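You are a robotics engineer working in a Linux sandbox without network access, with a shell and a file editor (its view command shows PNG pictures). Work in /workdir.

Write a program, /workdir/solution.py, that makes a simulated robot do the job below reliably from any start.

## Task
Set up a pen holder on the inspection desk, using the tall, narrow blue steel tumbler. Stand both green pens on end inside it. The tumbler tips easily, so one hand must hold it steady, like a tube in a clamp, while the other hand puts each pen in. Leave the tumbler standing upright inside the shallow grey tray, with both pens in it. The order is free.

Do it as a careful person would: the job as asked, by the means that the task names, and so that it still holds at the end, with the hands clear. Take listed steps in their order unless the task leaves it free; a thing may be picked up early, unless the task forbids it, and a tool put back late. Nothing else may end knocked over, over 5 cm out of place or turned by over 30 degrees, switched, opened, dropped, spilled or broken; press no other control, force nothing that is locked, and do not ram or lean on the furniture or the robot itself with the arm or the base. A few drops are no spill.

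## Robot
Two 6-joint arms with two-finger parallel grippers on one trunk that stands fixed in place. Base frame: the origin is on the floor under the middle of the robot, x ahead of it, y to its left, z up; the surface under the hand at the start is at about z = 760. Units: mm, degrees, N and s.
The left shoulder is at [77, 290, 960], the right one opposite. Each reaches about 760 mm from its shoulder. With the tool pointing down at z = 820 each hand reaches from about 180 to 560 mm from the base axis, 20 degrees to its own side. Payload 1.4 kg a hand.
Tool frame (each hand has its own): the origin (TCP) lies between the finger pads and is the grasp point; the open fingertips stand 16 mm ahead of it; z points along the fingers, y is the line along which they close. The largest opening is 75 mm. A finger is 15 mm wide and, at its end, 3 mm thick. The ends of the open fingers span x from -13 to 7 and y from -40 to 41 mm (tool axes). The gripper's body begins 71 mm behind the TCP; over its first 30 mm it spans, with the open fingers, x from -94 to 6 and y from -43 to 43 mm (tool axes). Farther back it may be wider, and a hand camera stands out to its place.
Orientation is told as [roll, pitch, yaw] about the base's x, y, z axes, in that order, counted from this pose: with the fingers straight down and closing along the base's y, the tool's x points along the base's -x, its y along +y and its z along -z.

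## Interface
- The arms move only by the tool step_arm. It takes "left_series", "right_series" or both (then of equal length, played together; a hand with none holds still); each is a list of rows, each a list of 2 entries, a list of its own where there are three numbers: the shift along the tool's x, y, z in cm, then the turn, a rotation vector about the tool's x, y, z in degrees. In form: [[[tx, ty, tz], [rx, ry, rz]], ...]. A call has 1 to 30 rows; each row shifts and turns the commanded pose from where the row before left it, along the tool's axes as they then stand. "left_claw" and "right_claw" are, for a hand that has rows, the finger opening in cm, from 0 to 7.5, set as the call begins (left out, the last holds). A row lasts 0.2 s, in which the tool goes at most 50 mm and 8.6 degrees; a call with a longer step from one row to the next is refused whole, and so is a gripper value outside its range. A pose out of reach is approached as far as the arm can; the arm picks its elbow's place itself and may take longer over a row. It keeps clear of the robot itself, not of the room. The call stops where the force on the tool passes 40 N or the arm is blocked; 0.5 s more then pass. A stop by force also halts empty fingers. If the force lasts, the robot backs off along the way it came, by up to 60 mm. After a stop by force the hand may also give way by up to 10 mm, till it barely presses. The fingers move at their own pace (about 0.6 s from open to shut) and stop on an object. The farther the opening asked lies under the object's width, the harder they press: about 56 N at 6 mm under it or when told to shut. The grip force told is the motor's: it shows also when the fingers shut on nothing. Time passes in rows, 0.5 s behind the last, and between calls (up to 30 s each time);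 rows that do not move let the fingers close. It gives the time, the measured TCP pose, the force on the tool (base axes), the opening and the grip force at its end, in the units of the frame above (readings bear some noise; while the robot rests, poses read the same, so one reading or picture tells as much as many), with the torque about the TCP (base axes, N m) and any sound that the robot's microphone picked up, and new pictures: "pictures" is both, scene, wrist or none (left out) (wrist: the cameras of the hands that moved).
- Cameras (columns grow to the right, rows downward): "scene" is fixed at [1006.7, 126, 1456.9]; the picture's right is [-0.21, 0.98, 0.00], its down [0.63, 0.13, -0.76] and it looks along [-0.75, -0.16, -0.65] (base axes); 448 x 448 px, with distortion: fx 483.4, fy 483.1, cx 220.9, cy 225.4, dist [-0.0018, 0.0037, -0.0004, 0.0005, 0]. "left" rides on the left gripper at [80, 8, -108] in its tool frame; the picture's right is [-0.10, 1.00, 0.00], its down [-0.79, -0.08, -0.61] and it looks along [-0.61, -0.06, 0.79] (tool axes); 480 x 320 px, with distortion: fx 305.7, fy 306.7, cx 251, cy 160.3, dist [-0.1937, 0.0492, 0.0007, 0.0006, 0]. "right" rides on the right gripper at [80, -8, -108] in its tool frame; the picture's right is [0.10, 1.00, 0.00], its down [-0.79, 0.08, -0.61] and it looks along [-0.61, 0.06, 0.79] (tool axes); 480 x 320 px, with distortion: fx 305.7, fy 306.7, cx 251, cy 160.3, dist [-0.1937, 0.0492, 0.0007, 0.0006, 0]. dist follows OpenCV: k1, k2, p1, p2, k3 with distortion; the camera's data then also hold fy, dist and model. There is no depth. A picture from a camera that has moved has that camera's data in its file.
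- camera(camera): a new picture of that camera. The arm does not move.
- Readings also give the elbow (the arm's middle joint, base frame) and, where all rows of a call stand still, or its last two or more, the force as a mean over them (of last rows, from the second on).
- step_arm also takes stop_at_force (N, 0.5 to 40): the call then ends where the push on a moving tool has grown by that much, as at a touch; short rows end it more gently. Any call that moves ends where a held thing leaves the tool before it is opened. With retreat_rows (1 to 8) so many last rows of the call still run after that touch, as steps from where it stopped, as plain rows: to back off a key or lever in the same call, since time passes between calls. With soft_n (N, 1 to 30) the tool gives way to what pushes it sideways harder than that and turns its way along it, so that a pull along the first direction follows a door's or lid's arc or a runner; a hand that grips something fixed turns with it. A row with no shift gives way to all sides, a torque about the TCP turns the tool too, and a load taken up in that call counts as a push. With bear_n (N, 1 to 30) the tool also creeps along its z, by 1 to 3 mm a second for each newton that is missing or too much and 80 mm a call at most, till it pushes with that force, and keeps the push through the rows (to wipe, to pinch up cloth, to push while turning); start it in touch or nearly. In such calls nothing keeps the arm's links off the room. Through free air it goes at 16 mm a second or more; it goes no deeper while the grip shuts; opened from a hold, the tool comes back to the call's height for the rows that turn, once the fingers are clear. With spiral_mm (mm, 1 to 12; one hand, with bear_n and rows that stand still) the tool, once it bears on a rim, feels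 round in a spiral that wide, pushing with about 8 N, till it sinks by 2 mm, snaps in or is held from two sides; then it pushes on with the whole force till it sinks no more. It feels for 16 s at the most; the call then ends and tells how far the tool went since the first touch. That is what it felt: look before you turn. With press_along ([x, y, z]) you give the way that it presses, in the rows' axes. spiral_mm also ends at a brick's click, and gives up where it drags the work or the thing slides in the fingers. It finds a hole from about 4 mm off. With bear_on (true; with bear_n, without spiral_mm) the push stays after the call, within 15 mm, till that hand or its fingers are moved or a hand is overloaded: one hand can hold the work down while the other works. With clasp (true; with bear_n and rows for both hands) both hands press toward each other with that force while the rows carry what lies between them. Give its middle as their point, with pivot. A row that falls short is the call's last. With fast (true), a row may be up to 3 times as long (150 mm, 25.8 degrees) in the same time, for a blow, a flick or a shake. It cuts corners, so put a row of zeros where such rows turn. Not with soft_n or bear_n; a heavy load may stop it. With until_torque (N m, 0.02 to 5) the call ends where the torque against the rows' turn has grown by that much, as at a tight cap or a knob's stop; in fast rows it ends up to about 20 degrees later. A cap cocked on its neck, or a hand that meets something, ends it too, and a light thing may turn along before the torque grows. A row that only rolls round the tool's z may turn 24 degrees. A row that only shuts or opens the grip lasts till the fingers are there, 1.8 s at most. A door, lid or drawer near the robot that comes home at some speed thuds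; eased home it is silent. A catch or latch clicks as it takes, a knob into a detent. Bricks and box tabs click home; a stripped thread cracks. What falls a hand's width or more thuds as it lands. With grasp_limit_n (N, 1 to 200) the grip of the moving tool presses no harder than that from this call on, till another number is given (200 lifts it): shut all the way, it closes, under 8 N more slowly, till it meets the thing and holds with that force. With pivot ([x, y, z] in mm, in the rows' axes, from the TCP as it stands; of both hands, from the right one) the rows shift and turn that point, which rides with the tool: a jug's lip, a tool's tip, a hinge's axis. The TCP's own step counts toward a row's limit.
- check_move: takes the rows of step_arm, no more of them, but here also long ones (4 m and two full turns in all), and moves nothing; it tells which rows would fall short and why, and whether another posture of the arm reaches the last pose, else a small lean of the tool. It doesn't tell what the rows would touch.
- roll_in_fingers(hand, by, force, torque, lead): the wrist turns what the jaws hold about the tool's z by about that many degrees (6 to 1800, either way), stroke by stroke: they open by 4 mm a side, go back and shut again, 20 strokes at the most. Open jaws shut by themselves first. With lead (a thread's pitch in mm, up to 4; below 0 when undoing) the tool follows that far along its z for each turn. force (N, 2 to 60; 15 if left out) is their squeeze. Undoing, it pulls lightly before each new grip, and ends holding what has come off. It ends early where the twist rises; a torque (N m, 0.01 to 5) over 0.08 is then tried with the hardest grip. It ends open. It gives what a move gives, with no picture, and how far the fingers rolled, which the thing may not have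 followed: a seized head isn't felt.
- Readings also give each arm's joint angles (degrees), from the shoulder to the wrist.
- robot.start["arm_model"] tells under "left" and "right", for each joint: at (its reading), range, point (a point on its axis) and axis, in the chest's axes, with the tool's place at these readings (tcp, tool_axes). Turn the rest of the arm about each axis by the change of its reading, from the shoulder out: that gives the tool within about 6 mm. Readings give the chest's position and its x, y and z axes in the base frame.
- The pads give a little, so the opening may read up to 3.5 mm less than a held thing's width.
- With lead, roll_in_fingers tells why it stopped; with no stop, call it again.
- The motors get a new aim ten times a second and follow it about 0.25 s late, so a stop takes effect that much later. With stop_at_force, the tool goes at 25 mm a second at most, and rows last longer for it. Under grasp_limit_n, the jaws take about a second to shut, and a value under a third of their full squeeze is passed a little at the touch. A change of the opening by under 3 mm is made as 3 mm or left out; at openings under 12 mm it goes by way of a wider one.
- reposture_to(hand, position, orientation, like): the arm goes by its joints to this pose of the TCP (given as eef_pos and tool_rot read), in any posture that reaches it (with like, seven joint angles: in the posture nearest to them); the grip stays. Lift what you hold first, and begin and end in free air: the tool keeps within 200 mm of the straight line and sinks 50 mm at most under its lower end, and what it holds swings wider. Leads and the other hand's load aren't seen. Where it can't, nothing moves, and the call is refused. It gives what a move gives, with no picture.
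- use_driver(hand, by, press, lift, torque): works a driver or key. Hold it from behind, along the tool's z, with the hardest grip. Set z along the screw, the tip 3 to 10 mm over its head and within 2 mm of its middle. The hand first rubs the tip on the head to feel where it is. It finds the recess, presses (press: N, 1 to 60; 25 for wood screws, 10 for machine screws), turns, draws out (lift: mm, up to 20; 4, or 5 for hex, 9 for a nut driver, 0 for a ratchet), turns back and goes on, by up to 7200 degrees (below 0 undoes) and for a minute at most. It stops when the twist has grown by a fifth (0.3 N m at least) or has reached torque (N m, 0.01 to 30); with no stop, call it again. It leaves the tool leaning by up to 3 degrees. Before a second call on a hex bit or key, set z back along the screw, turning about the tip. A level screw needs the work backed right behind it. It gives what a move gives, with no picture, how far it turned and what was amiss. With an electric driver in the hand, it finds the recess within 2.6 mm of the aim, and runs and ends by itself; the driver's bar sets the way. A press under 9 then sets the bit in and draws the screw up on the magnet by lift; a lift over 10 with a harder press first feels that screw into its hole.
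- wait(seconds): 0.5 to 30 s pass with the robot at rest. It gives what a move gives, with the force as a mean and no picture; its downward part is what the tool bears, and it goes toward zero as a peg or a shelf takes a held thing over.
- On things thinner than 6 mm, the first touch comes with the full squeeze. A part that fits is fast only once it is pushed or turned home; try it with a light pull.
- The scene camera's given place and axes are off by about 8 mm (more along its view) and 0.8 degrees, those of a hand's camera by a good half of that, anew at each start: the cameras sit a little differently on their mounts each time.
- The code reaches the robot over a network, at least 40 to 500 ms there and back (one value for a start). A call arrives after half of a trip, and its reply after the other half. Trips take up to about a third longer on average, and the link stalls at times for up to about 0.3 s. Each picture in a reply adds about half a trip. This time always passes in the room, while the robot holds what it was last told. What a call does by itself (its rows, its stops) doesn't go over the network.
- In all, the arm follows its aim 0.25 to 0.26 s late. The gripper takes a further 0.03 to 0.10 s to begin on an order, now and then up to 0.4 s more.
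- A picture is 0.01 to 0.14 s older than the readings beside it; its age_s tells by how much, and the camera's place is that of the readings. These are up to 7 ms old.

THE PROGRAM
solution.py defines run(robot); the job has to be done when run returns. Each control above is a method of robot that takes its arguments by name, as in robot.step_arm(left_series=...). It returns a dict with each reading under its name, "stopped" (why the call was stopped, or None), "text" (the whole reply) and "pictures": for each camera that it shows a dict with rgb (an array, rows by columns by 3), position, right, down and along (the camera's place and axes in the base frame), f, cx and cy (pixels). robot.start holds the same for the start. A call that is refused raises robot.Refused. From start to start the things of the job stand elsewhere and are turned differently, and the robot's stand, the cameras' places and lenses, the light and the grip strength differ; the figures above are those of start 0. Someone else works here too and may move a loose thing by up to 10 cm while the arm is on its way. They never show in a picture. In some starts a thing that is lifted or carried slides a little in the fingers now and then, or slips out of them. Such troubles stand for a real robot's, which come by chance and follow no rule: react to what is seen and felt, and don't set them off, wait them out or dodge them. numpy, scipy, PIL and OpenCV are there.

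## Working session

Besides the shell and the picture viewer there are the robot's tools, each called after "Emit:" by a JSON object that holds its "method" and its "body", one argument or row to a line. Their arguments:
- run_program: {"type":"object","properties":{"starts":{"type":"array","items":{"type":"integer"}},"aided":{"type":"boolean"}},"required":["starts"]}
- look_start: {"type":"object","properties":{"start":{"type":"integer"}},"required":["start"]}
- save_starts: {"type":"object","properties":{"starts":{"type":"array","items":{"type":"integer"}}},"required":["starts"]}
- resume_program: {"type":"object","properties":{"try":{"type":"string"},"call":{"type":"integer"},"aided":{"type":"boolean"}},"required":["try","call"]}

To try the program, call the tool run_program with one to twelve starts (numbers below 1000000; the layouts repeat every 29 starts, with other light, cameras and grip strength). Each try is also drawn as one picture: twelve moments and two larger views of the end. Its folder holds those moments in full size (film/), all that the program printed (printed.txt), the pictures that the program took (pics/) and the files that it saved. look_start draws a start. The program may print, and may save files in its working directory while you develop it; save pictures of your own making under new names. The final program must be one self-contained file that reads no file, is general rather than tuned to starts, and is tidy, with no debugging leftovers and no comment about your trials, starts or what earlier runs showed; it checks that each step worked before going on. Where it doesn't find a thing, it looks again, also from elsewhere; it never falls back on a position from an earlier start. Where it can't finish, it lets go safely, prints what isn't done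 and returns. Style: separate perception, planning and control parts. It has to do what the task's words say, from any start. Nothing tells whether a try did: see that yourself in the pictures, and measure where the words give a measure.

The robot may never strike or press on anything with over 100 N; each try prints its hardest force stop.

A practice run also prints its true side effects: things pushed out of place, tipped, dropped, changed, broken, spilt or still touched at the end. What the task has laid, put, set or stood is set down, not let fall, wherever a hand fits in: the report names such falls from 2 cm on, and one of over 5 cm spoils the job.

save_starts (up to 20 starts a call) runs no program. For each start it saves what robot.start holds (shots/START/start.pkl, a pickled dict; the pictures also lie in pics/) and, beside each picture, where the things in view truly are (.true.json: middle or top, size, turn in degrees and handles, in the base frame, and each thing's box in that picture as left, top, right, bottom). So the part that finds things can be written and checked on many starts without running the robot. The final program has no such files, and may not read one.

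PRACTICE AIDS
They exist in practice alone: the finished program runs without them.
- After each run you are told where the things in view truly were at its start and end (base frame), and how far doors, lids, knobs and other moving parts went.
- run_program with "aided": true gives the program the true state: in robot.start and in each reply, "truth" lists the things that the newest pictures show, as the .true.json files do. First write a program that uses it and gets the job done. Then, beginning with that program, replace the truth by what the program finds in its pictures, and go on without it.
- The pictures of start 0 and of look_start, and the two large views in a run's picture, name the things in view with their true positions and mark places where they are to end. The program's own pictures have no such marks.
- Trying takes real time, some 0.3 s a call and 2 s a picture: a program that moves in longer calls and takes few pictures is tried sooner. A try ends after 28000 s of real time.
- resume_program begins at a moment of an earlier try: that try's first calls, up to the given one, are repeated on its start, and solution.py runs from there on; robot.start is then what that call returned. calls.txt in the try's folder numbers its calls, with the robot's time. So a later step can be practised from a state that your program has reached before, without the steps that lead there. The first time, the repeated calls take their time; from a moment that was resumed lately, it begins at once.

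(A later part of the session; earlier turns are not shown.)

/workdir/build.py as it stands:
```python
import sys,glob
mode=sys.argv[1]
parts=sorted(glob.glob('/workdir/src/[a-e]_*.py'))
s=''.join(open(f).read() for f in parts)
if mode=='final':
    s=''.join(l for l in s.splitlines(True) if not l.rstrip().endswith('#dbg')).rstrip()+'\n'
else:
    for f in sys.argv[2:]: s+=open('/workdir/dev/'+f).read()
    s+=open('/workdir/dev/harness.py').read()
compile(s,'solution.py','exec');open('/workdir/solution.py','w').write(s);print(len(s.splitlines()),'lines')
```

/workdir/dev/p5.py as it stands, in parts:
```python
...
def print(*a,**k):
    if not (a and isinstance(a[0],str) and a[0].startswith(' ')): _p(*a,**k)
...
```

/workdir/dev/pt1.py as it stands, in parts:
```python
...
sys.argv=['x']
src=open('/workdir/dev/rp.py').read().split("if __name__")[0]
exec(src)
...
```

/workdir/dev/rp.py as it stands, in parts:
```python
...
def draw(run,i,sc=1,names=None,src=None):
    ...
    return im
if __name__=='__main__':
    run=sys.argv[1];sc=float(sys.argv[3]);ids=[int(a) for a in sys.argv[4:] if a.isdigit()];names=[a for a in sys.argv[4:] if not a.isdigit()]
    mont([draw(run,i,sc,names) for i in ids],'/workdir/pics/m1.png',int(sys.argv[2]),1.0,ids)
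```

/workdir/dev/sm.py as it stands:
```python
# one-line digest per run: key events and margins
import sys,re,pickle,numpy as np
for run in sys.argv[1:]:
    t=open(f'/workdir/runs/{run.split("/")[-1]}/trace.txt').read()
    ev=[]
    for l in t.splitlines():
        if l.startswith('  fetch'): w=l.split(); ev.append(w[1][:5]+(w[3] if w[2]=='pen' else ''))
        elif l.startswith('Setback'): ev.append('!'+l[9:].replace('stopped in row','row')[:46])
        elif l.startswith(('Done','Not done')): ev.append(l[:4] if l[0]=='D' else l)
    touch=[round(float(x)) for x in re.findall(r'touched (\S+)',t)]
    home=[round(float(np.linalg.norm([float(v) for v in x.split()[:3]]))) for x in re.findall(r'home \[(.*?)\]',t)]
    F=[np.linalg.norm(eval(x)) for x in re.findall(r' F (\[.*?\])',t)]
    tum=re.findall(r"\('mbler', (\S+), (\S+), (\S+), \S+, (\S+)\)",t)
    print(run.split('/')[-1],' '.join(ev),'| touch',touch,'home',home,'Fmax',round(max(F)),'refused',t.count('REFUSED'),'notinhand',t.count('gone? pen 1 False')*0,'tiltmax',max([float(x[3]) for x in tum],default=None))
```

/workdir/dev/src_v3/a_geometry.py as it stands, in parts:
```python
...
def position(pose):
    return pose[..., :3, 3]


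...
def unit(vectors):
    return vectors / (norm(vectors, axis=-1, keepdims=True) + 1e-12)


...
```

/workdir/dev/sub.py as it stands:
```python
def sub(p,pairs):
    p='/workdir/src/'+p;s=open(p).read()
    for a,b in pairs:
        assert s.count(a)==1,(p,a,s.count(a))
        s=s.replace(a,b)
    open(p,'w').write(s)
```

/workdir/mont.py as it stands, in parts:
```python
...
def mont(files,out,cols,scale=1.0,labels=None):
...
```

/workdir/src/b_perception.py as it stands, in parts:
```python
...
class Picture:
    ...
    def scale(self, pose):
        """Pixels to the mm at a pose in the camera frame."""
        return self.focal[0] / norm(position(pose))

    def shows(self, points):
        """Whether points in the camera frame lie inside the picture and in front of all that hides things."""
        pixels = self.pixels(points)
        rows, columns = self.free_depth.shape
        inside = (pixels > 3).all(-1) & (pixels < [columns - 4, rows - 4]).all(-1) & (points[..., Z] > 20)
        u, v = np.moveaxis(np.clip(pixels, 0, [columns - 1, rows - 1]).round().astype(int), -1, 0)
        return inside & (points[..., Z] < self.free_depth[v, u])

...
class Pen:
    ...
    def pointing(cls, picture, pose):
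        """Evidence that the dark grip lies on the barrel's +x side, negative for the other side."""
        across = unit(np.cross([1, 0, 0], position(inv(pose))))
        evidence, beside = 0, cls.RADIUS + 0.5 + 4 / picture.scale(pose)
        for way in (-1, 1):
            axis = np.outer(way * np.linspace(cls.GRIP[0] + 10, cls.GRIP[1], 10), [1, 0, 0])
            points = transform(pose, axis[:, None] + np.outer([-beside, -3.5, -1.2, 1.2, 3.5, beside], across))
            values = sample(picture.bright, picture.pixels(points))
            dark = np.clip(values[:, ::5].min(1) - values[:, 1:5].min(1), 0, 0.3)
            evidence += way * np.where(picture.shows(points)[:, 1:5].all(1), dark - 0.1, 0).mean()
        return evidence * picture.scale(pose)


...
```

```bash
cd /workdir && export OMP_NUM_THREADS=1 && cat > dev/pt3.py <<'EOF'
import sys
a=sys.argv[1:];sys.argv=['x']
exec(open('/workdir/dev/rp.py').read().split("if __name__")[0])
ims=[]
for x in a:
    r,i=x.split(':');run=r.replace('_','_start')
    ims.append(draw(run,int(i),1,['pen']))
mont(ims,'/workdir/pics/m1.png',3,1.0,a)
EOF
python3 dev/pt3.py 013_16:49 013_16:112 013_20:125 013_26:22 013_4:56 014_10:84
```

```text
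49 pen 2 share 0.86/31 merit 0.16 [-0.4 -0.4  2.6  2.9  0.6  0.6]
112 pen 1 share 1.00/36 merit 0.28 [-0.   1.4 -3.6 -0.9  0.2  0.4]
125 pen 2 share 1.00/36 merit 0.30 [ 0.3 -0.5  3.3 -2.1 -0.4 -0.4]
22 pen 2 share 1.00/32 merit 0.28 [-0.  -1.7  2.3  1.3  0.4  0.2]
56 pen 1 share 1.00/32 merit 0.30 [0.1 0.  8.9 0.8 0.2 0.1]
84 pen 1 share 1.00/36 merit 0.30 [ 1.2  0.9 -2.4  3.1  0.5  0.1]
```

View /workdir/pics/m1.png

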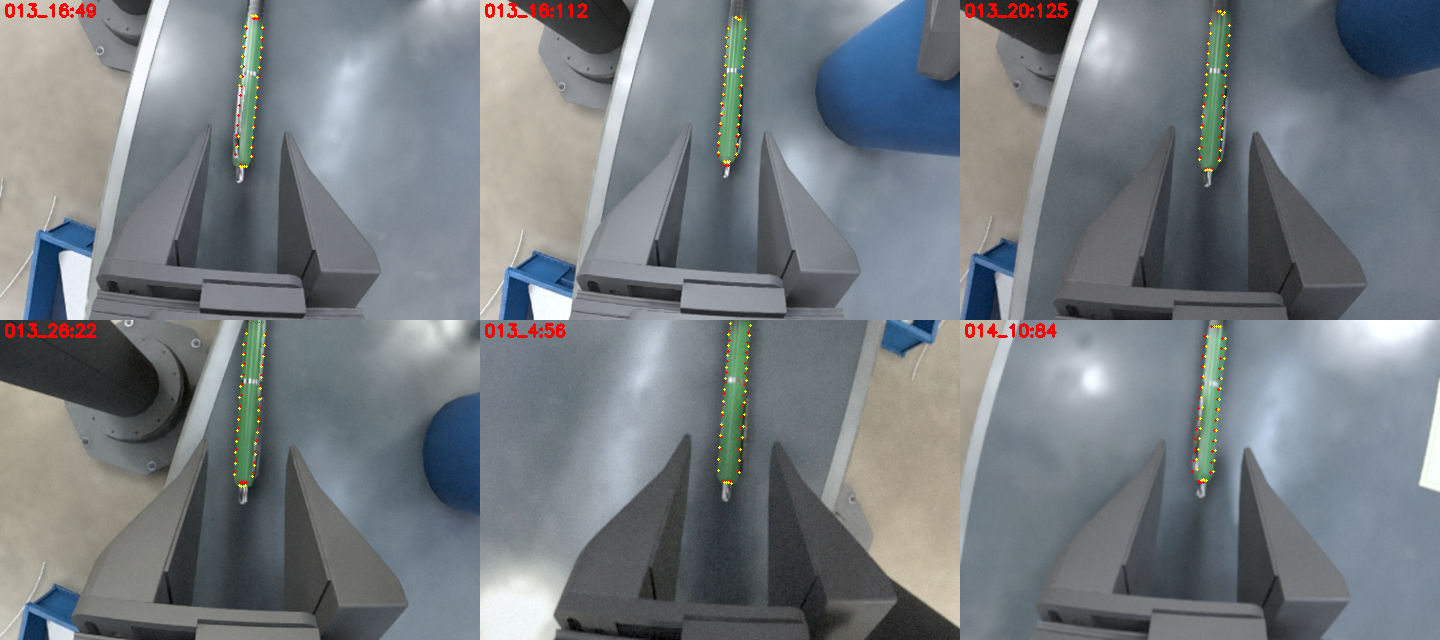

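```bash
cd /workdir && cat >> dev/pt2.py <<'EOF'
print()
def two(sc,rec,w=0):
    d=[np.clip(v[:,::5].min(1)-v[:,1:5].min(1),0,.3) for v,s,c in rec]
    s=[s[:,1:5].all(1) for v,s,c in rec]
    both=s[0]&s[1]
    return (np.where(both,d[1]-d[0],0).mean()+w*(np.where(s[1]&~both,d[1]-.1,0).mean()-np.where(s[0]&~both,d[0]-.1,0).mean()))*sc
for name,f in [('two',two),('two.15',lambda a,b:two(a,b,.15))]:
    for cam in('scene','wrist'):
        E=[(f(d[4],d[5]),d[:4]) for d in D if (d[2]=='scene')==(cam=='scene')]
        e=np.array([x[0] for x in E])
        print(name,cam,len(e),np.percentile(e,[0,1,5,25,50,75,100]),(e<0).sum(),(e==0).sum(),[(x[1][0][1:3]+x[1][0][9:],x[1][1],round(float(x[0]),2)) for x in E if x[0]<-0.0][:12])
EOF
python3 dev/pt2.py | tail -4
```

```text
two scene 145 [0.   0.   0.   0.   0.07 0.12 0.18] 0 42 []
two wrist 280 [0.   0.   0.   0.   0.   0.14 0.61] 0 184 []
two.15 scene 145 [0.   0.01 0.01 0.02 0.07 0.12 0.18] 0 0 []
two.15 wrist 280 [-0.06 -0.04 -0.01  0.02  0.03  0.15  0.61] 19 1 [('1213', 122, -0.01), ('1316', 49, -0.04), ('1316', 112, -0.03), ('1320', 125, -0.05), ('1322', 86, -0.01), ('1326', 22, -0.06), ('134', 56, -0.02), ('1410', 84, -0.01), ('1426', 95, -0.04), ('1426', 108, -0.03), ('1426', 111, -0.04), ('1426', 116, -0.0)]
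```

```bash
cd /workdir && cat >> dev/pt2.py <<'EOF'
print()
def simple(sc,rec):
    e=0;shown=[]
    for way,(v,s,c) in zip((-1,1),rec):
        dark=np.clip(v[:,::5].min(1)-v[:,1:5].min(1),0,.3)
        seen=s[:,1:5].all(1);shown.append(seen.mean())
        e+=way*np.where(seen,dark-.1,0).mean()
    return e*(sc if min(shown)>0.5 else .25)
for name,f in [('simple',simple)]:
    for cam in('scene','wrist'):
        E=[(f(d[4],d[5]),d[:4]) for d in D if (d[2]=='scene')==(cam=='scene')]
        e=np.array([x[0] for x in E])
        print(name,cam,len(e),np.percentile(e,[0,1,5,25,50,75,100]),(e<0).sum(),(e==0).sum(),[(x[1][0][1:3]+x[1][0][9:],x[1][1],round(float(x[0]),2)) for x in E if x[0]<-0.0][:12])
EOF
python3 dev/pt2.py | tail -2; sed -n '/#55 /,/#80 /p' runs/014_start6/trace.txt | cut -c1-220 | grep -v settle
```

```text
simple scene 145 [0.02 0.02 0.03 0.05 0.07 0.12 0.18] 0 0 []
simple wrist 280 [-0.05 -0.03 -0.01  0.02  0.03  0.05  0.61] 19 1 [('1213', 122, -0.0), ('1316', 49, -0.04), ('1316', 112, -0.02), ('1320', 125, -0.04), ('1322', 86, -0.0), ('1326', 22, -0.05), ('134', 56, -0.02), ('1410', 84, -0.01), ('1426', 95, -0.03), ('1426', 108, -0.02), ('1426', 111, -0.03), ('1426', 116, -0.01)]
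    #55 camera right ('mbler', 371, 35, 850, 32, 0) ('pen', 424, -384, 766, -80, 36) ('pen', 513, -91, 765, 110, 0) (' tray', 449, 195, 780, 171, 0)
      fuse pen 1 share 0.83/30 surprise 6 
      gone? pen 2 False 8.3
      pointing pen 1 0.5 0.66
      offset 20 [ 2.7  0.9 -1.2 -0.   0.7  0.5]
    #56 r n3  t 105.8 [413.4, -329.2, 787.9] F [-0.1, -1.2, 1.4] w 36.0 0.0 
    #57 r n3  t 107.3 [416.8, -328.5, 787.7] F [0.5, -0.3, 1.1] w 36.0 0.0 
    #58 r n3  t 108.8 [415.5, -328.7, 786.8] F [2.0, 1.1, -1.4] w 36.0 0.0 
    #59 r n7 {'bear_n': 3} t 111.1 [418.2, -328.4, 777.5] F [-1.1, -0.3, 3.5] w 36.0 0.4 
    #60 r n7 {'bear_n': 3} t 113.4 [418.1, -328.9, 777.3] F [-2.88, 0.24, 6.2] w 36.0 0.4 
      touched -2.8550966199331924
    #61 camera right ('mbler', 371, 35, 850, 32, 0) ('pen', 424, -384, 766, -80, 36) ('pen', 513, -91, 765, 110, 0) (' tray', 449, 195, 780, 171, 0)
      fuse pen 1 share 0.94/34 surprise 13 
      gone? pen 2 False 8.5
      pointing pen 1 0.5 0.68
      offset 0 [-0.8  1.7 -2.5  1.  -1.3  1.2]
    #62 r n7 {'bear_n': 2, 'grasp_limit_n': 22, 'right_claw': 0.0} t 118.9 [413.3, -329.8, 776.5] F [-2.73, 1.49, 6.45] w 9.0 27.7 
    #63 r n2 {'grasp_limit_n': 45.0, 'right_claw': 0.0} t 120.8 [413.3, -329.9, 776.5] F [-3.55, 1.38, 6.81] w 9.0 40.3 
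    #64 r n6  t 122.9 [415.3, -330.2, 815.7] F [2.1, 1.9, -1.8] w 9.0 40.7 
    #65 r n21  t 128.0 [371.6, -83.1, 989.7] F [-1.0, 1.0, -0.6] w 8.7 41.0 
    #66 camera right ('mbler', 371, 35, 850, 32, 0) ('pen', 372, -48, 935, 87, 103) ('pen', 513, -91, 765, 110, 0) (' tray', 449, 195, 780, 171, 0)
      fuse tumbler share 0.95/41 surprise 7 
      fuse pen 1 share 1.00/26 surprise 19 REFUSED
      fuse pen 1 share 1.00/26 surprise 5 
      in hand right [ -8.7  -0.8   8.3   0.1 -20.7  -0.1] [370.4 -56.2 935.4] [ -0.1  34.  -94. ]
    #67 camera scene ('mbler', 371, 35, 850, 32, 0) ('pen', 371, -48, 935, 87, 103) ('pen', 513, -91, 765, 110, 0) (' tray', 449, 195, 780, 171, 0)
      fuse tumbler share 0.88/99 surprise 4 
      fuse pen 1 share 1.00/28 surprise 4 
      in hand scene [-13.7  -0.4  11.9   0.  -22.5   0. ] [369.8 -49.4 938.1] [ -0.3  36.7 -93. ]
Setback: the pen has shifted in the fingers.
    #68 r n2  t 131.2 [371.1, -82.7, 989.7] F [2.37, 0.49, 0.25] w 8.7 41.3 
    #69 r n11  t 134.3 [364.5, -86.8, 1110.0] F [-3.2, 1.4, -3.1] w 8.7 41.6 
    #70 camera scene ('mbler', 371, 35, 850, 32, 0) ('pen', 363, -50, 1056, 87, 103) ('pen', 513, -91, 765, 110, 0) (' tray', 449, 195, 780, 171, 0)
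      fuse tumbler share 0.87/98 surprise 4 
      fuse tray share 1.00/64 surprise 2 
      fuse pen 2 share 1.00/36 surprise 1 
      pointing pen 2 0.5 0.59
    #71 r n18  t 139.7 [424.9, -290.7, 827.9] F [1.0, -0.6, 1.4] w 8.4 40.9 
    #72 r n4  t 141.4 [419.9, -295.1, 803.2] F [0.3, -0.4, 1.4] w 8.4 40.3 
    #73 r n4  t 143.7 [418.1, -297.5, 784.9] F [1.3, 1.7, 0.3] w 8.4 43.3 
    #74 r n7 {'bear_n': 2} t 146.0 [418.4, -297.5, 781.9] F [-1.21, 0.04, 4.79] w 8.4 43.3 
      touched 5.876633814660522
    #75 r n4 {'right_claw': 3.6} t 148.3 [417.7, -297.7, 782.5] F [-2.02, -0.98, 0.8] w 36.5 0.1 
    #76 r n7  t 150.6 [413.6, -300.3, 831.1] F [0.5, 0.6, -2.2] w 36.5 0.0 
    #77 camera scene ('mbler', 371, 35, 850, 32, 0) ('pen', 429, -353, 766, -79, 54) ('pen', 513, -91, 765, 110, 0) (' tray', 449, 195, 780, 171, 0)
      fuse tumbler share 0.87/98 surprise 3 
      fuse tray share 1.00/64 surprise 1 
      fuse pen 2 share 1.00/36 surprise 1 
      fuse pen 1 share 1.00/36 surprise 3 
      pointing pen 2 0.5 0.6
      pointing pen 1 0.5 0.62
  fetch pick pen 1 -5.929110796231396 {'pen 1': (array([ 424.1, -334.1,  765. ]), -78), 'pen 2': (array([ 514.7, -112.3,  765.2]), 111)}
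    #78 r n3 {'right_claw': 3.6} t 152.9 [421.3, -297.6, 833.5] F [3.1, 2.4, -1.4] w 36.5 0.1 
    #79 camera right ('mbler', 371, 35, 850, 32, 0) ('pen', 429, -353, 766, -79, 54) ('pen', 513, -91, 765, 110, 0) (' tray', 449, 195, 780, 171, 0)
      fuse pen 1 share 1.00/36 surprise 2 
      gone? pen 2 False 7.5
      pointing pen 1 0.5 0.73
      offset 55.0 [-1.1  3.4  2.6  0.3 -0.3  0.7]
    #80 r n5  t 155.5 [420.7, -298.2, 805.2] F [-0.9, 0.3, 0.6] w 36.5 0.0 
```

```bash
cd /workdir && cp -r src dev/src_v4 && python3 - <<'EOF'
exec(open('/workdir/dev/sub.py').read())
sub('b_perception.py',[('''        """Evidence that the dark grip lies on the barrel's +x side, negative for the other side."""
        across = unit(np.cross([1, 0, 0], position(inv(pose))))
        evidence, beside = 0, cls.RADIUS + 0.5 + 4 / picture.scale(pose)
''','''        """Evidence that the dark grip lies on the barrel's +x side, negative for the other side. It counts
        little unless both sides can be compared, since shadows and reflections are dark too."""
        across = unit(np.cross([1, 0, 0], position(inv(pose))))
        evidence, shown, beside = 0, 1, cls.RADIUS + 0.5 + 4 / picture.scale(pose)
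'''),('''            evidence += way * np.where(picture.shows(points)[:, 1:5].all(1), dark - 0.1, 0).mean()
        return evidence * picture.scale(pose)
''','''            seen = picture.shows(points)[:, 1:5].all(1)
            evidence += way * np.where(seen, dark - 0.1, 0).mean()
            shown = min(shown, seen.mean())
        return evidence * (picture.scale(pose) if shown > 0.5 else 0.25)
''')])
EOF
python3 build.py dev
```

```text
1956 lines
```

Emit:
{"method": "run_program", "body": {
  "starts": [0,2,7,8,9,11,12,14],
  "aided": true
}}

```text
start 0: the program ran to its end; ended at 319 s after 222 calls; force stops 0; side effects: none; picture: runs/015_start0/film.png
truly, at the start (base frame, mm): steel tumbler middle [345.0, 8.0, 850.0], turned 156.0 degrees; pen middle [507.0, -242.0, 765.0], turned 7.0 degrees; flask top [345.0, 8.0, 768.0], turned 156.0 degrees; pen middle [488.0, -130.0, 765.0], turned 154.0 degrees; sample tray top [451.0, 229.0, 768.0], turned 63.0 degrees; sample tray middle [451.0, 229.0, 780.0], turned 63.0 degrees; head route card middle [610.0, -150.0, 760.0], turned -87.0 degrees; cord route card middle [610.0, 180.0, 760.0], turned -90.0 degrees; ink pad middle [650.0, 0.0, 768.0], turned -90.0 degrees; QC PASS stamp middle [610.0, 330.0, 799.0], turned -90.0 degrees; qc desk right drawer middle [544.0, -248.0, 604.0], slid to 0.0 (shut 0.0, open 427.0)
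truly, at the end (base frame, mm): steel tumbler middle [456.0, 230.0, 858.0], turned -175.0 degrees; pen middle [453.0, 237.0, 843.0], turned -71.0 degrees; sample tray middle [451.0, 229.0, 780.0], turned 63.0 degrees; QC PASS stamp middle [610.0, 330.0, 799.0], turned -90.0 degrees; cord route card middle [610.0, 180.0, 760.0], turned -90.0 degrees
truly, parts that move: qc desk right drawer slides from 0 (shut) to 427 (open) mm: 0 at the start, 0 to 0 on the way, 0 at the end; qc desk left drawer slides from 0 (shut) to 427 (open) mm: 0 at the start, 0 to 0 on the way, 0 at the end
[59] Setback: stopped in row 6 (right hand): the held thing left the tool; the commanded pose is now the measured one.
[79] Setback: stopped in row 6 (right hand): the held thing left the tool; the commanded pose is now the measured one.
[222] Done: both pens stand in the tumbler, and the tumbler stands in the tray.
[222] cpu 18

start 2: the program ran to its end; ended at 390 s after 245 calls; force stops 0; side effects: none; picture: runs/015_start2/film.png
truly, at the start (base frame, mm): steel tumbler middle [563.0, 13.0, 850.0], turned 32.0 degrees; pen middle [558.0, -119.0, 765.0], turned -84.0 degrees; pen middle [434.0, -45.0, 765.0], turned 59.0 degrees; sample tray top [490.0, 198.0, 768.0], turned 92.0 degrees; sample tray middle [490.0, 198.0, 780.0], turned 92.0 degrees
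truly, at the end (base frame, mm): steel tumbler middle [496.0, 194.0, 858.0], turned 57.0 degrees; pen middle [489.0, 186.0, 842.0], turned -49.0 degrees; pen middle [489.0, 198.0, 843.0], turned -51.0 degrees; sample tray middle [490.0, 198.0, 780.0], turned 92.0 degrees
truly, parts that move: qc desk right drawer slides from 0 (shut) to 427 (open) mm: 0 at the start, 0 to 0 on the way, 0 at the end; qc desk left drawer slides from 0 (shut) to 427 (open) mm: 0 at the start, 0 to 0 on the way, 0 at the end
[158] Setback: the pen does not go in.
[182] Setback: the pen does not go in.
[245] Done: both pens stand in the tumbler, and the tumbler stands in the tray.
[245] cpu 32

start 7: the program ran to its end; ended at 399 s after 209 calls; force stops 0; side effects: none; picture: runs/015_start7/film.png
truly, at the start (base frame, mm): steel tumbler middle [495.0, -41.0, 850.0], turned -68.0 degrees; pen middle [393.0, -313.0, 765.0], turned 121.0 degrees; flask top [495.0, -41.0, 768.0], turned -68.0 degrees; pen middle [381.0, -154.0, 765.0], turned 59.0 degrees; sample tray top [421.0, 128.0, 768.0], turned -3.0 degrees; sample tray middle [421.0, 128.0, 780.0], turned -3.0 degrees; head route card middle [610.0, -100.0, 760.0], turned -87.0 degrees; ink pad middle [650.0, 50.0, 768.0], turned -90.0 degrees; cord route card middle [610.0, 230.0, 760.0], turned -90.0 degrees
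truly, at the end (base frame, mm): steel tumbler middle [431.0, 128.0, 858.0], turned -53.0 degrees; pen middle [429.0, 135.0, 844.0], turned -92.0 degrees; pen middle [422.0, 126.0, 842.0], turned -73.0 degrees; sample tray middle [421.0, 128.0, 780.0], turned -3.0 degrees; cord route card middle [610.0, 230.0, 760.0], turned -90.0 degrees; grey rag middle [682.0, -425.0, 773.0], its own corners [[654.0, -333.0, 761.0], [716.0, -415.0, 762.0], [702.0, -538.0, 764.0], [593.0, -433.0, 762.0]], 38% lying open
truly, parts that move: qc desk left drawer slides from 0 (shut) to 427 (open) mm: 0 at the start, 0 to 0 on the way, 0 at the end; qc desk right drawer slides from 0 (shut) to 427 (open) mm: 0 at the start, 0 to 0 on the way, 0 at the end
[91] Setback: the pen is not where it was.
[131] Setback: stopped in row 6 (right hand): the held thing left the tool; the commanded pose is now the measured one.
[209] Done: both pens stand in the tumbler, and the tumbler stands in the tray.
[209] cpu 22

start 8: the program ran to its end; ended at 298 s after 191 calls; force stops 0; side effects: none; picture: runs/015_start8/film.png
truly, at the start (base frame, mm): steel tumbler middle [494.0, -82.0, 850.0], turned 121.0 degrees; pen middle [337.0, -332.0, 765.0], turned -57.0 degrees; flask top [494.0, -82.0, 768.0], turned 121.0 degrees; pen middle [446.0, -229.0, 765.0], turned 0.0 degrees; sample tray top [447.0, 306.0, 768.0], turned -104.0 degrees; sample tray middle [447.0, 306.0, 780.0], turned -104.0 degrees; cord route card middle [610.0, 180.0, 760.0], turned -90.0 degrees; ink pad middle [650.0, 0.0, 768.0], turned -90.0 degrees; QC PASS stamp middle [610.0, 330.0, 799.0], turned -90.0 degrees; head route card middle [610.0, -150.0, 760.0], turned -87.0 degrees
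truly, at the end (base frame, mm): steel tumbler middle [464.0, 312.0, 858.0], turned 166.0 degrees; pen middle [457.0, 316.0, 844.0], turned -58.0 degrees; pen middle [467.0, 312.0, 841.0], turned -78.0 degrees; sample tray middle [447.0, 306.0, 780.0], turned -104.0 degrees; QC PASS stamp middle [610.0, 330.0, 799.0], turned -90.0 degrees; cord route card middle [610.0, 180.0, 760.0], turned -90.0 degrees
truly, parts that move: qc desk right drawer slides from 0 (shut) to 427 (open) mm: 0 at the start, 0 to 0 on the way, 0 at the end
[80] Setback: the pen has been moved.
[191] Done: both pens stand in the tumbler, and the tumbler stands in the tray.
[191] cpu 18

start 9: the program ran to its end; ended at 346 s after 178 calls; force stops 0; side effects: none; picture: runs/015_start9/film.png
truly, at the start (base frame, mm): steel tumbler middle [404.0, 14.0, 850.0], turned -109.0 degrees; pen middle [359.0, -262.0, 765.0], turned -131.0 degrees; pen middle [477.0, -121.0, 765.0], turned 176.0 degrees; sample tray top [440.0, 317.0, 768.0], turned -85.0 degrees; sample tray middle [440.0, 317.0, 780.0], turned -85.0 degrees; ink pad middle [650.0, 100.0, 768.0], turned -90.0 degrees; head route card middle [610.0, -50.0, 760.0], turned -87.0 degrees; cord route card middle [610.0, 280.0, 760.0], turned -90.0 degrees
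truly, at the end (base frame, mm): steel tumbler middle [441.0, 323.0, 858.0], turned -51.0 degrees; pen middle [436.0, 330.0, 845.0], turned -37.0 degrees; pen middle [447.0, 328.0, 843.0], turned -60.0 degrees; sample tray middle [440.0, 317.0, 780.0], turned -85.0 degrees; QC PASS stamp middle [610.0, 430.0, 799.0], turned -90.0 degrees; cord route card middle [610.0, 280.0, 760.0], turned -90.0 degrees; grey rag middle [682.0, -375.0, 773.0], its own corners [[654.0, -283.0, 761.0], [716.0, -365.0, 762.0], [702.0, -488.0, 764.0], [593.0, -383.0, 762.0]], 38% lying open
truly, parts that move: qc desk left drawer slides from 0 (shut) to 427 (open) mm: 0 at the start, 0 to 0 on the way, 0 at the end; qc desk right drawer slides from 0 (shut) to 427 (open) mm: 0 at the start, 0 to 0 on the way, 0 at the end
[178] Done: both pens stand in the tumbler, and the tumbler stands in the tray.
[178] cpu 15

start 11: the program ran to its end; ended at 294 s after 194 calls; force stops 0; side effects: none; picture: runs/015_start11/film.png
truly, at the start (base frame, mm): steel tumbler middle [397.0, 134.0, 850.0], turned -51.0 degrees; pen middle [409.0, -342.0, 765.0], turned 7.0 degrees; flask top [397.0, 134.0, 768.0], turned -51.0 degrees; pen middle [367.0, -114.0, 765.0], turned -160.0 degrees; sample tray top [431.0, 323.0, 768.0], turned 100.0 degrees; sample tray middle [431.0, 323.0, 780.0], turned 100.0 degrees; head route card middle [610.0, -100.0, 760.0], turned -87.0 degrees; ink pad middle [650.0, 50.0, 768.0], turned -90.0 degrees; cord route card middle [610.0, 230.0, 760.0], turned -90.0 degrees; qc desk right drawer middle [544.0, -198.0, 604.0], slid to 0.0 (shut 0.0, open 427.0); QC PASS stamp middle [610.0, 380.0, 799.0], turned -90.0 degrees
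truly, at the end (base frame, mm): steel tumbler middle [439.0, 327.0, 858.0], turned -20.0 degrees; flask top [439.0, 327.0, 776.0], turned -20.0 degrees; sample tray top [431.0, 323.0, 768.0], turned 100.0 degrees; sample tray middle [431.0, 323.0, 780.0], turned 100.0 degrees; QC PASS stamp middle [610.0, 380.0, 799.0], turned -90.0 degrees; grey rag middle [682.0, -425.0, 773.0], its own corners [[654.0, -333.0, 761.0], [716.0, -415.0, 762.0], [702.0, -538.0, 764.0], [593.0, -433.0, 762.0]], 38% lying open; cord route card middle [610.0, 230.0, 760.0], turned -90.0 degrees
truly, parts that move: qc desk right drawer slides from 0 (shut) to 427 (open) mm: 0 at the start, 0 to 0 on the way, 0 at the end; qc desk left drawer slides from 0 (shut) to 427 (open) mm: 0 at the start, 0 to 0 on the way, 0 at the end
[79] Setback: the pen has not left the fingers.
[94] Setback: the pen has been moved.
[160] Setback: the pen has not left the fingers.
[194] Done: both pens stand in the tumbler, and the tumbler stands in the tray.
[194] cpu 18

start 12: the program ran to its end; ended at 273 s after 192 calls; force stops 0; side effects: none; picture: runs/015_start12/film.png
truly, at the start (base frame, mm): steel tumbler middle [344.0, 84.0, 850.0], turned -102.0 degrees; pen middle [367.0, -173.0, 765.0], turned -39.0 degrees; flask top [344.0, 84.0, 768.0], turned -102.0 degrees; pen middle [500.0, -82.0, 765.0], turned -142.0 degrees; sample tray top [418.0, 357.0, 768.0], turned -131.0 degrees; sample tray middle [418.0, 357.0, 780.0], turned -131.0 degrees; head route card middle [610.0, -50.0, 760.0], turned -87.0 degrees; ink pad middle [650.0, 100.0, 768.0], turned -90.0 degrees; cord route card middle [610.0, 280.0, 760.0], turned -90.0 degrees; qc desk right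 drawer middle [544.0, -148.0, 604.0], slid to 0.0 (shut 0.0, open 427.0)
truly, at the end (base frame, mm): steel tumbler middle [432.0, 360.0, 858.0], turned -52.0 degrees; flask top [432.0, 360.0, 776.0], turned -52.0 degrees; pen middle [437.0, 364.0, 841.0], turned -42.0 degrees; sample tray top [418.0, 357.0, 768.0], turned -131.0 degrees; sample tray middle [418.0, 357.0, 780.0], turned -131.0 degrees; QC PASS stamp middle [610.0, 430.0, 799.0], turned -90.0 degrees; cord route card middle [610.0, 280.0, 760.0], turned -90.0 degrees; grey rag middle [682.0, -375.0, 773.0], its own corners [[654.0, -283.0, 761.0], [716.0, -365.0, 762.0], [702.0, -488.0, 764.0], [593.0, -383.0, 762.0]], 38% lying open
truly, parts that move: qc desk right drawer slides from 0 (shut) to 427 (open) mm: 0 at the start, 0 to 0 on the way, 0 at the end; qc desk left drawer slides from 0 (shut) to 427 (open) mm: 0 at the start, 0 to 0 on the way, 0 at the end
[90] Setback: the pen is not where it was.
[98] Setback: the pen has been moved.
[192] Done: both pens stand in the tumbler, and the tumbler stands in the tray.
[192] cpu 17

start 14: the program ran to its end; ended at 273 s after 153 calls; force stops 0; side effects: none; picture: runs/015_start14/film.png
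truly, at the start (base frame, mm): steel tumbler middle [326.0, 24.0, 850.0], turned -36.0 degrees; pen middle [410.0, -310.0, 765.0], turned -85.0 degrees; flask top [326.0, 24.0, 768.0], turned -36.0 degrees; pen middle [332.0, -150.0, 765.0], turned -162.0 degrees; sample tray top [339.0, 259.0, 768.0], turned 167.0 degrees; sample tray middle [339.0, 259.0, 780.0], turned 167.0 degrees; ink pad middle [600.0, 50.0, 768.0], turned -90.0 degrees; head route card middle [560.0, -100.0, 760.0], turned -87.0 degrees; cord route card middle [560.0, 230.0, 760.0], turned -90.0 degrees
truly, at the end (base frame, mm): steel tumbler middle [345.0, 260.0, 858.0], turned -5.0 degrees; flask top [345.0, 260.0, 776.0], turned -5.0 degrees; sample tray top [339.0, 259.0, 768.0], turned 167.0 degrees; sample tray middle [339.0, 259.0, 780.0], turned 167.0 degrees; cord route card middle [560.0, 230.0, 760.0], turned -90.0 degrees; grey rag middle [632.0, -425.0, 773.0], its own corners [[604.0, -333.0, 761.0], [666.0, -415.0, 762.0], [652.0, -538.0, 764.0], [543.0, -433.0, 762.0]], 38% lying open; inspection form middle [630.0, 530.0, 760.0], its own corners [[521.0, 598.0, 760.0], [529.0, 451.0, 761.0], [739.0, 461.0, 760.0], [731.0, 609.0, 760.0]], 100% lying open
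truly, parts that move: qc desk left drawer slides from 0 (shut) to 427 (open) mm: 0 at the start, 0 to 0 on the way, 0 at the end
[153] Done: both pens stand in the tumbler, and the tumbler stands in the tray.
[153] cpu 15
```

```bash
cd /workdir; python3 dev/sm.py runs/015_* | cut -c1-260; sed -n '/#150 /,/#186 /p' runs/015_start2/trace.txt | cut -c1-230 | grep -v "fuse\|pointing"
```

```text
015_start0 relay1 pick1 !row 6 (right hand): the held thing left the to pick1 !row 6 (right hand): the held thing left the to pick1 relay2 pick2 Done | touch [-2, -1, 0, 0, -1, -5, -1, -3, 1] home [1, 2] Fmax 8 refused 6 notinhand 0 tiltmax 2.0
015_start11 relay1 pick1 !the pen has not left the fingers. relay2 !the pen has been moved. relay2 pick2 !the pen has not left the fingers. Done | touch [1, 2, 1, 1, -1, 0, 0, -1] home [1, 2] Fmax 14 refused 7 notinhand 0 tiltmax 2.0
015_start12 relay1 pick1 relay2 !the pen is not where it was. relay2 !the pen has been moved. relay2 pick2 Done | touch [3, 4, 5, 0, 0, 5, -6] home [1, 2] Fmax 11 refused 3 notinhand 0 tiltmax 2.0
015_start14 pick2 relay1 pick1 Done | touch [5, 1, 0, -3, -2] home [1, 1] Fmax 7 refused 2 notinhand 0 tiltmax 1.0
015_start2 move relay1 pick1 relay2 pick2 !the pen does not go in. !the pen does not go in. Done | touch [-7, -2, -4, -3, -3, -2, 0, 2, 0, -1] home [1, 2] Fmax 13 refused 0 notinhand 0 tiltmax 2.0
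015_start7 relay2 pick2 relay1 !the pen is not where it was. relay1 pick1 !row 6 (right hand): the held thing left the to pick1 Done | touch [0, 0, 1, -1, -1, -1, 1, -5] home [3, 1] Fmax 12 refused 2 notinhand 0 tiltmax 2.0
015_start8 relay1 pick1 relay2 !the pen has been moved. relay2 pick2 Done | touch [3, 6, 4, -2, -2, 1, -26] home [2, 2] Fmax 10 refused 5 notinhand 0 tiltmax 3.0
015_start9 relay1 pick1 relay2 pick2 Done | touch [0, 1, 1, -2, -1, -2, 7] home [1, 1] Fmax 8 refused 1 notinhand 0 tiltmax 2.0
    #150 r n23  t 238.2 [454.9, -40.4, 993.4] F [4.6, 1.1, 0.7] w 8.9 45.8 
    #151 camera right ('mbler', 534, 39, 850, -34, 1) ('pen', 465, -39, 925, 62, 91) (' tray', 490, 198, 780, 92, 0)
      in hand right [-0.6 -0.2 -0.3  0.  -0.3 -0. ] [464.1 -40.7 927.6] [  -0.9    0.1 -100. ]
    #152 camera scene ('mbler', 534, 39, 850, -34, 1) ('pen', 465, -39, 925, 62, 91) (' tray', 490, 198, 780, 92, 0)
      in hand scene [-0.5 -0.3 -2.5 -0.  -3.1  0. ] [462.7 -41.6 928.9] [  2.6   3.7 -99.9]
    #153 r n8  t 241.6 [454.7, -30.4, 1104.5] F [-2.9, -1.8, -3.2] w 8.9 45.6 
      settle [72.3 71.7 -6.6 -1.1  0.7 -0.3]
    #154 r n9  t 244.1 [525.9, 44.0, 1104.3] F [-5.6, -4.2, -5.0] w 8.9 46.4 
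      settle [ 0.7  0.1 -2.9  0.2  0.5 -0.3]
    #155 r n3  t 245.4 [527.4, 45.0, 1101.2] F [-5.6, -4.5, -4.4] w 8.9 46.1 
      settle [-0.6 -0.8  0.2  0.2 -0.4  0.1]
    #156 camera right ('mbler', 534, 39, 850, -34, 1) ('pen', 536, 44, 1032, -136, 90) (' tray', 490, 198, 780, 92, 0)
      in hand right [ 0.8 -0.4 -1.9 -0.1 -3.2  0.1] [ 532.9   38.3 1031.6] [  -0.7   -0.1 -100. ]
    #157 camera scene ('mbler', 534, 39, 850, -34, 1) ('pen', 536, 44, 1032, -136, 90) (' tray', 490, 198, 780, 92, 0)
      in hand scene [-0.4 -0.3 -1.7  0.1 -1.8 -0.1] [ 531.3   41.8 1034.1] [  -1.3   -2.1 -100. ]
      settle [  0.9  -5.1 -48.1   1.2  -0.8   0.2]
    #158 r n7  t 248.5 [528.3, 44.4, 1038.4] F [4.6, 4.4, 1.3] w 8.9 46.1 
      settle [-0.3 -4.7 14.3  0.8 -1.2 -0.1]
Setback: the pen does not go in.
    #159 r n2  t 249.6 [528.3, 44.3, 1038.3] F [5.04, 3.9, 1.34] w 8.9 46.1 
    #160 r n7  t 251.7 [528.4, 41.2, 1110.9] F [-5.9, -3.9, -3.7] w 8.9 45.3 
    #161 camera scene ('mbler', 534, 39, 850, -34, 1) ('pen', 536, 44, 1042, 165, 90) (' tray', 490, 198, 780, 92, 0)
      gone? tray False 0.3
      carried [534.4  35.5 760.9] 0.6 grasp [  8.3  -4.5 111.7]
      settle [ 0.   0.  17.1 -0.   0.  -0. ]
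    #162 l n6  t 254.4 [532.6, 38.4, 883.0] F [-1.3, -1.6, -2.6] w 66.4 50.5 
      settle [ 1.4 -1.2 16.4 -0.3 -0.5  0. ]
    #163 l n6  t 256.3 [529.2, 39.5, 885.9] F [0.6, 0.4, -4.6] w 66.4 50.5 
      settle [ 4.9 -2.4 13.6 -1.4 -2.4 -0.1]
    #164 l n5  t 258.0 [534.2, 38.2, 897.0] F [3.9, 0.4, -4.0] w 66.4 51.3 
      settle [-0.4 -0.9  2.4 -0.7 -0.7 -0.6]
    #165 camera scene ('mbler', 534, 40, 864, -33, 1) ('pen', 537, 44, 1042, 161, 90) (' tray', 490, 198, 780, 92, 0)
      gone? tray False 0.3
      carried [533.9  38.4 775.8] 0.4 grasp [  8.4  -4.5 111.7]
      settle [ 1.6 -2.3 -5.8 -0.2 -0.3  0.5]
    #166 l n4  t 260.4 [537.7, 36.4, 897.1] F [4.7, -0.1, -3.2] w 66.4 50.5 
      settle [-1.9 -0.3 -5.9  0.2  0.6  0.2]
    #167 l n4  t 261.9 [534.8, 35.8, 890.9] F [2.8, 1.1, -2.8] w 66.4 50.4 
      settle [ 1.   0.2  0.2  0.3  0.3 -0.1]
    #168 camera scene ('mbler', 535, 38, 858, -32, 0) ('pen', 537, 44, 1042, 159, 90) (' tray', 490, 198, 780, 92, 0)
      gone? tray False 0.3
    #169 l n7 {'bear_n': 3} t 264.8 [537.7, 34.7, 883.0] F [0.57, 1.03, 0.17] w 66.4 50.4 
    #170 l n7 {'bear_n': 3} t 266.9 [539.5, 33.5, 882.6] F [-2.45, 1.64, 2.88] w 66.4 51.0 
      touched 1.5749221717221644
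    #171 r n11  t 269.9 [484.0, -51.9, 978.7] F [4.9, 1.9, 0.7] w 8.9 45.9 
    #172 camera right ('mbler', 541, 35, 851, -32, 2) ('pen', 490, -51, 912, -173, 91) (' tray', 490, 198, 780, 92, 0)
      in hand right [ 0.6 -0.3 -1.6 -0.  -1.5 -0. ] [488.3 -52.6 913.9] [ -4.2  -0.9 -99.9]
    #173 camera scene ('mbler', 541, 35, 851, -32, 2) ('pen', 490, -51, 912, -173, 91) (' tray', 490, 198, 780, 92, 0)
      in hand scene [ 0.3 -0.3 -3.6  0.1 -2.9 -0.1] [486.5 -53.8 915.3] [  -1.4    0.6 -100. ]
    #174 r n8  t 273.2 [479.0, -49.2, 1102.7] F [-2.9, -1.4, -2.9] w 8.9 46.1 
      settle [55.8 85.1 -6.4 -0.3  0.8 -0. ]
    #175 r n9  t 275.6 [534.2, 41.8, 1105.7] F [-7.3, -4.8, -4.4] w 8.9 45.9 
      settle [ 0.6 -4.  -6.  -0.5  0.8 -1. ]
    #176 r n3  t 276.9 [534.4, 38.3, 1100.6] F [3.4, 1.3, 2.4] w 8.9 45.8 
      settle [ 0.6 -0.4 -1.1  0.2 -0.3  0.1]
    #177 camera right ('mbler', 541, 35, 851, -32, 2) ('pen', 540, 39, 1032, -141, 90) (' tray', 490, 198, 780, 92, 0)
      in hand right [ 1.4 -0.4 -2.9 -0.  -2.5  0. ] [ 536.3   33.8 1032.8] [  -1.2   -0.7 -100. ]
    #178 camera scene ('mbler', 541, 35, 851, -32, 2) ('pen', 540, 39, 1032, -141, 90) (' tray', 490, 198, 780, 92, 0)
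      in hand scene [ 0.7 -0.3 -1.3 -0.  -0.6 -0.1] [ 537.3   36.9 1031.7] [ -2.6  -3.5 -99.9]
      settle [ -1.7  -5.1 -46.1   2.   -1.5   0.1]
    #179 r n7  t 280.0 [532.0, 36.1, 1039.6] F [7.5, 4.1, 1.9] w 8.9 46.3 
      settle [ 0.4 -3.1 14.4  1.4 -1.3  0.2]
    #180 camera right ('mbler', 541, 35, 851, -32, 2) ('pen', 537, 39, 971, -156, 90) (' tray', 490, 198, 780, 92, 0)
      in hand right [ 1.1 -0.3 -1.6  0.  -0.6 -0.1] [535.1  35.2 971. ] [ -2.   -2.5 -99.9]
    #181 camera scene ('mbler', 541, 35, 851, -32, 2) ('pen', 537, 39, 971, -156, 90) (' tray', 490, 198, 780, 92, 0)
      in hand scene [ 0.7 -0.3 -1.4  0.  -1.6 -0.1] [535.3  36.1 971.6] [  -0.9   -1.  -100. ]
      settle [  1.8  -1.9 -47.3  -3.5   2.4   0.2]
    #182 r n6  t 282.9 [532.5, 35.9, 1010.4] F [0.3, 0.3, 2.1] w 8.9 46.0 
      settle [  1.7  -1.5 -18.3  -1.8   1.3  -0.3]
Setback: the pen does not go in.
    #183 r n2  t 283.9 [532.5, 35.9, 1010.2] F [0.25, -0.14, 1.76] w 8.9 45.9 
    #184 r n9  t 286.4 [533.4, 33.1, 1100.9] F [-6.1, -4.3, -5.3] w 8.9 46.5 
    #185 camera scene ('mbler', 541, 35, 851, -33, 2) ('pen', 536, 34, 1032, -135, 90) (' tray', 490, 198, 780, 92, 0)
      gone? tray False 0.3
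      carried [543.7  30.9 762.1] 1.9 grasp [  7.2  -5.7 113.1]
      settle [ 0.  -0.  15.9  0.   0.  -0. ]
    #186 l n6  t 289.4 [538.9, 32.9, 883.6] F [-2.3, -0.2, -1.4] w 66.4 51.1 
```

```bash
cd /workdir && sed -n '/#72 /,/#86 /p' runs/015_start11/trace.txt | cut -c1-230 | grep -v "settle"; echo; sed -n '/#153 /,/#166 /p' runs/015_start11/trace.txt | cut -c1-230 | grep -v "settle"
```

```text
    #72 camera right ('mbler', 399, 133, 850, -51, 0) ('pen', 398, 130, 906, -95, 83) ('pen', 367, -114, 765, -160, 0) (' tray', 431, 323, 780, 100, 0)
      fuse tumbler share 0.89/33 surprise 3 
    #73 r n4  t 114.6 [394.7, 138.9, 963.8] F [-0.2, 0.5, 1.0] w 11.0 40.6 
    #74 r n3  t 115.8 [394.6, 138.9, 957.9] F [1.1, 2.2, 1.2] w 11.0 40.0 
    #75 r n3  t 117.0 [393.7, 137.9, 956.0] F [3.2, 3.0, 1.0] w 11.0 40.2 
    #76 r n5  t 118.6 [394.0, 138.6, 939.9] F [5.1, 5.0, 1.1] w 11.0 40.3 
      home [-0.3 -0.1  1.1 -0.3  0.3  0. ]
    #77 r n4 {'right_claw': 1.8} t 120.6 [394.3, 140.8, 941.5] F [0.03, 0.03, 0.14] w 18.0 0.0 
    #78 r n7  t 122.7 [392.9, 139.1, 1015.7] F [-5.4, -4.5, -2.6] w 18.0 0.0 
    #79 camera right ('mbler', 399, 133, 850, -51, 0) ('pen', 398, 139, 836, -82, 79) ('pen', 367, -114, 765, -160, 0) (' tray', 431, 323, 780, 100, 0)
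      gone? pen 1 True 12.6
Setback: the pen has not left the fingers.
    #80 r n2  t 123.9 [392.9, 139.1, 1015.8] F [-4.93, -4.85, -2.8] w 18.0 0.1 
    #81 r n5  t 125.5 [393.4, 139.5, 1057.7] F [-4.4, -5.3, -3.7] w 18.0 0.1 
    #82 camera scene ('mbler', 399, 133, 850, -51, 0) ('pen', 398, 139, 836, -82, 78) ('pen', 367, -114, 765, -160, 0) (' tray', 431, 323, 780, 100, 0)
      fuse tumbler share 0.93/102 surprise 6 
      fuse tray share 0.89/57 surprise 1 
      fuse pen 2 share 1.00/36 surprise 4 
      pointing pen 2 0.5 0.62
      carried [395.5 133.2 760.4] 0.7 grasp [  3.8   1.7 114.7]
    #83 l n6  t 127.8 [391.6, 133.3, 876.1] F [-0.2, -0.3, -6.6] w 67.3 58.3 
    #84 l n6  t 129.6 [400.9, 134.1, 891.1] F [1.5, -1.9, -6.9] w 67.3 57.4 
    #85 camera scene ('mbler', 400, 135, 867, -50, 1) ('pen', 398, 141, 853, -84, 79) ('pen', 367, -114, 765, -160, 0) (' tray', 431, 323, 780, 100, 0)
      fuse tumbler share 0.92/101 surprise 6 
      fuse tray share 0.91/58 surprise 2 
      fuse pen 2 share 1.00/36 surprise 5 
      pointing pen 2 0.5 0.62
      carried [396.2 135.5 777.7] 0.4 grasp [  3.2   2.2 114.9]
    #86 l n4  t 131.5 [404.1, 132.6, 890.9] F [-2.0, -0.2, 1.6] w 67.3 58.3 

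    #153 r n4  t 226.2 [398.2, 136.2, 964.0] F [1.6, 1.2, 1.6] w 11.0 37.8 
    #154 r n3  t 227.6 [396.8, 136.5, 960.2] F [5.1, 5.3, 2.5] w 11.0 37.5 
    #155 r n3  t 228.8 [396.4, 135.9, 959.1] F [2.0, 1.6, 1.0] w 11.0 37.2 
    #156 r n5  t 230.4 [396.5, 136.9, 949.2] F [-0.4, -0.6, 1.4] w 11.0 37.2 
    #157 r n4  t 231.8 [396.2, 138.4, 942.6] F [0.1, -1.5, 1.8] w 11.0 37.3 
      home [ 0.7 -2.1 -0.8 -0.3  0.1  0.1]
    #158 r n4 {'right_claw': 1.8} t 233.4 [397.3, 139.1, 943.3] F [0.78, 0.22, 1.75] w 18.0 0.1 
    #159 r n7  t 235.4 [395.7, 135.2, 994.5] F [-1.1, -0.3, -1.8] w 18.0 0.0 
    #160 camera right ('mbler', 403, 131, 850, -52, 0) ('pen', 400, 137, 836, -78, 72) ('pen', 410, 126, 833, -124, 113) (' tray', 431, 323, 780, 100, 0)
      gone? pen 2 True 12.6
Setback: the pen has not left the fingers.
    #161 r n2  t 236.6 [395.7, 135.2, 994.7] F [-0.19, -0.63, -2.15] w 18.0 0.0 
    #162 r n6  t 238.4 [396.1, 133.5, 1066.4] F [-6.0, -6.4, -6.1] w 18.0 0.1 
    #163 camera scene ('mbler', 403, 131, 850, -52, 0) ('pen', 400, 137, 836, -78, 72) ('pen', 410, 126, 833, -124, 113) (' tray', 431, 323, 780, 100, 0)
      fuse tumbler share 0.91/102 surprise 5 
      fuse tray share 0.89/57 surprise 2 
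    #164 r n21 {'right_claw': 3.6} t 243.8 [373.0, -383.1, 1065.9] F [1.8, -0.5, -0.2] w 36.0 0.1 
    #165 camera scene ('mbler', 403, 131, 850, -52, 0) ('pen', 400, 137, 836, -78, 72) ('pen', 410, 126, 833, -124, 113) (' tray', 431, 323, 780, 100, 0)
      fuse tumbler share 0.92/101 surprise 4 
      fuse tray share 0.91/58 surprise 1 
      carried [401.5 128.9 761.4] 1.2 grasp [  3.3   1.2 114.8]
    #166 l n6  t 246.1 [398.7, 131.6, 875.4] F [0.3, -1.6, -4.0] w 67.3 58.6 
```

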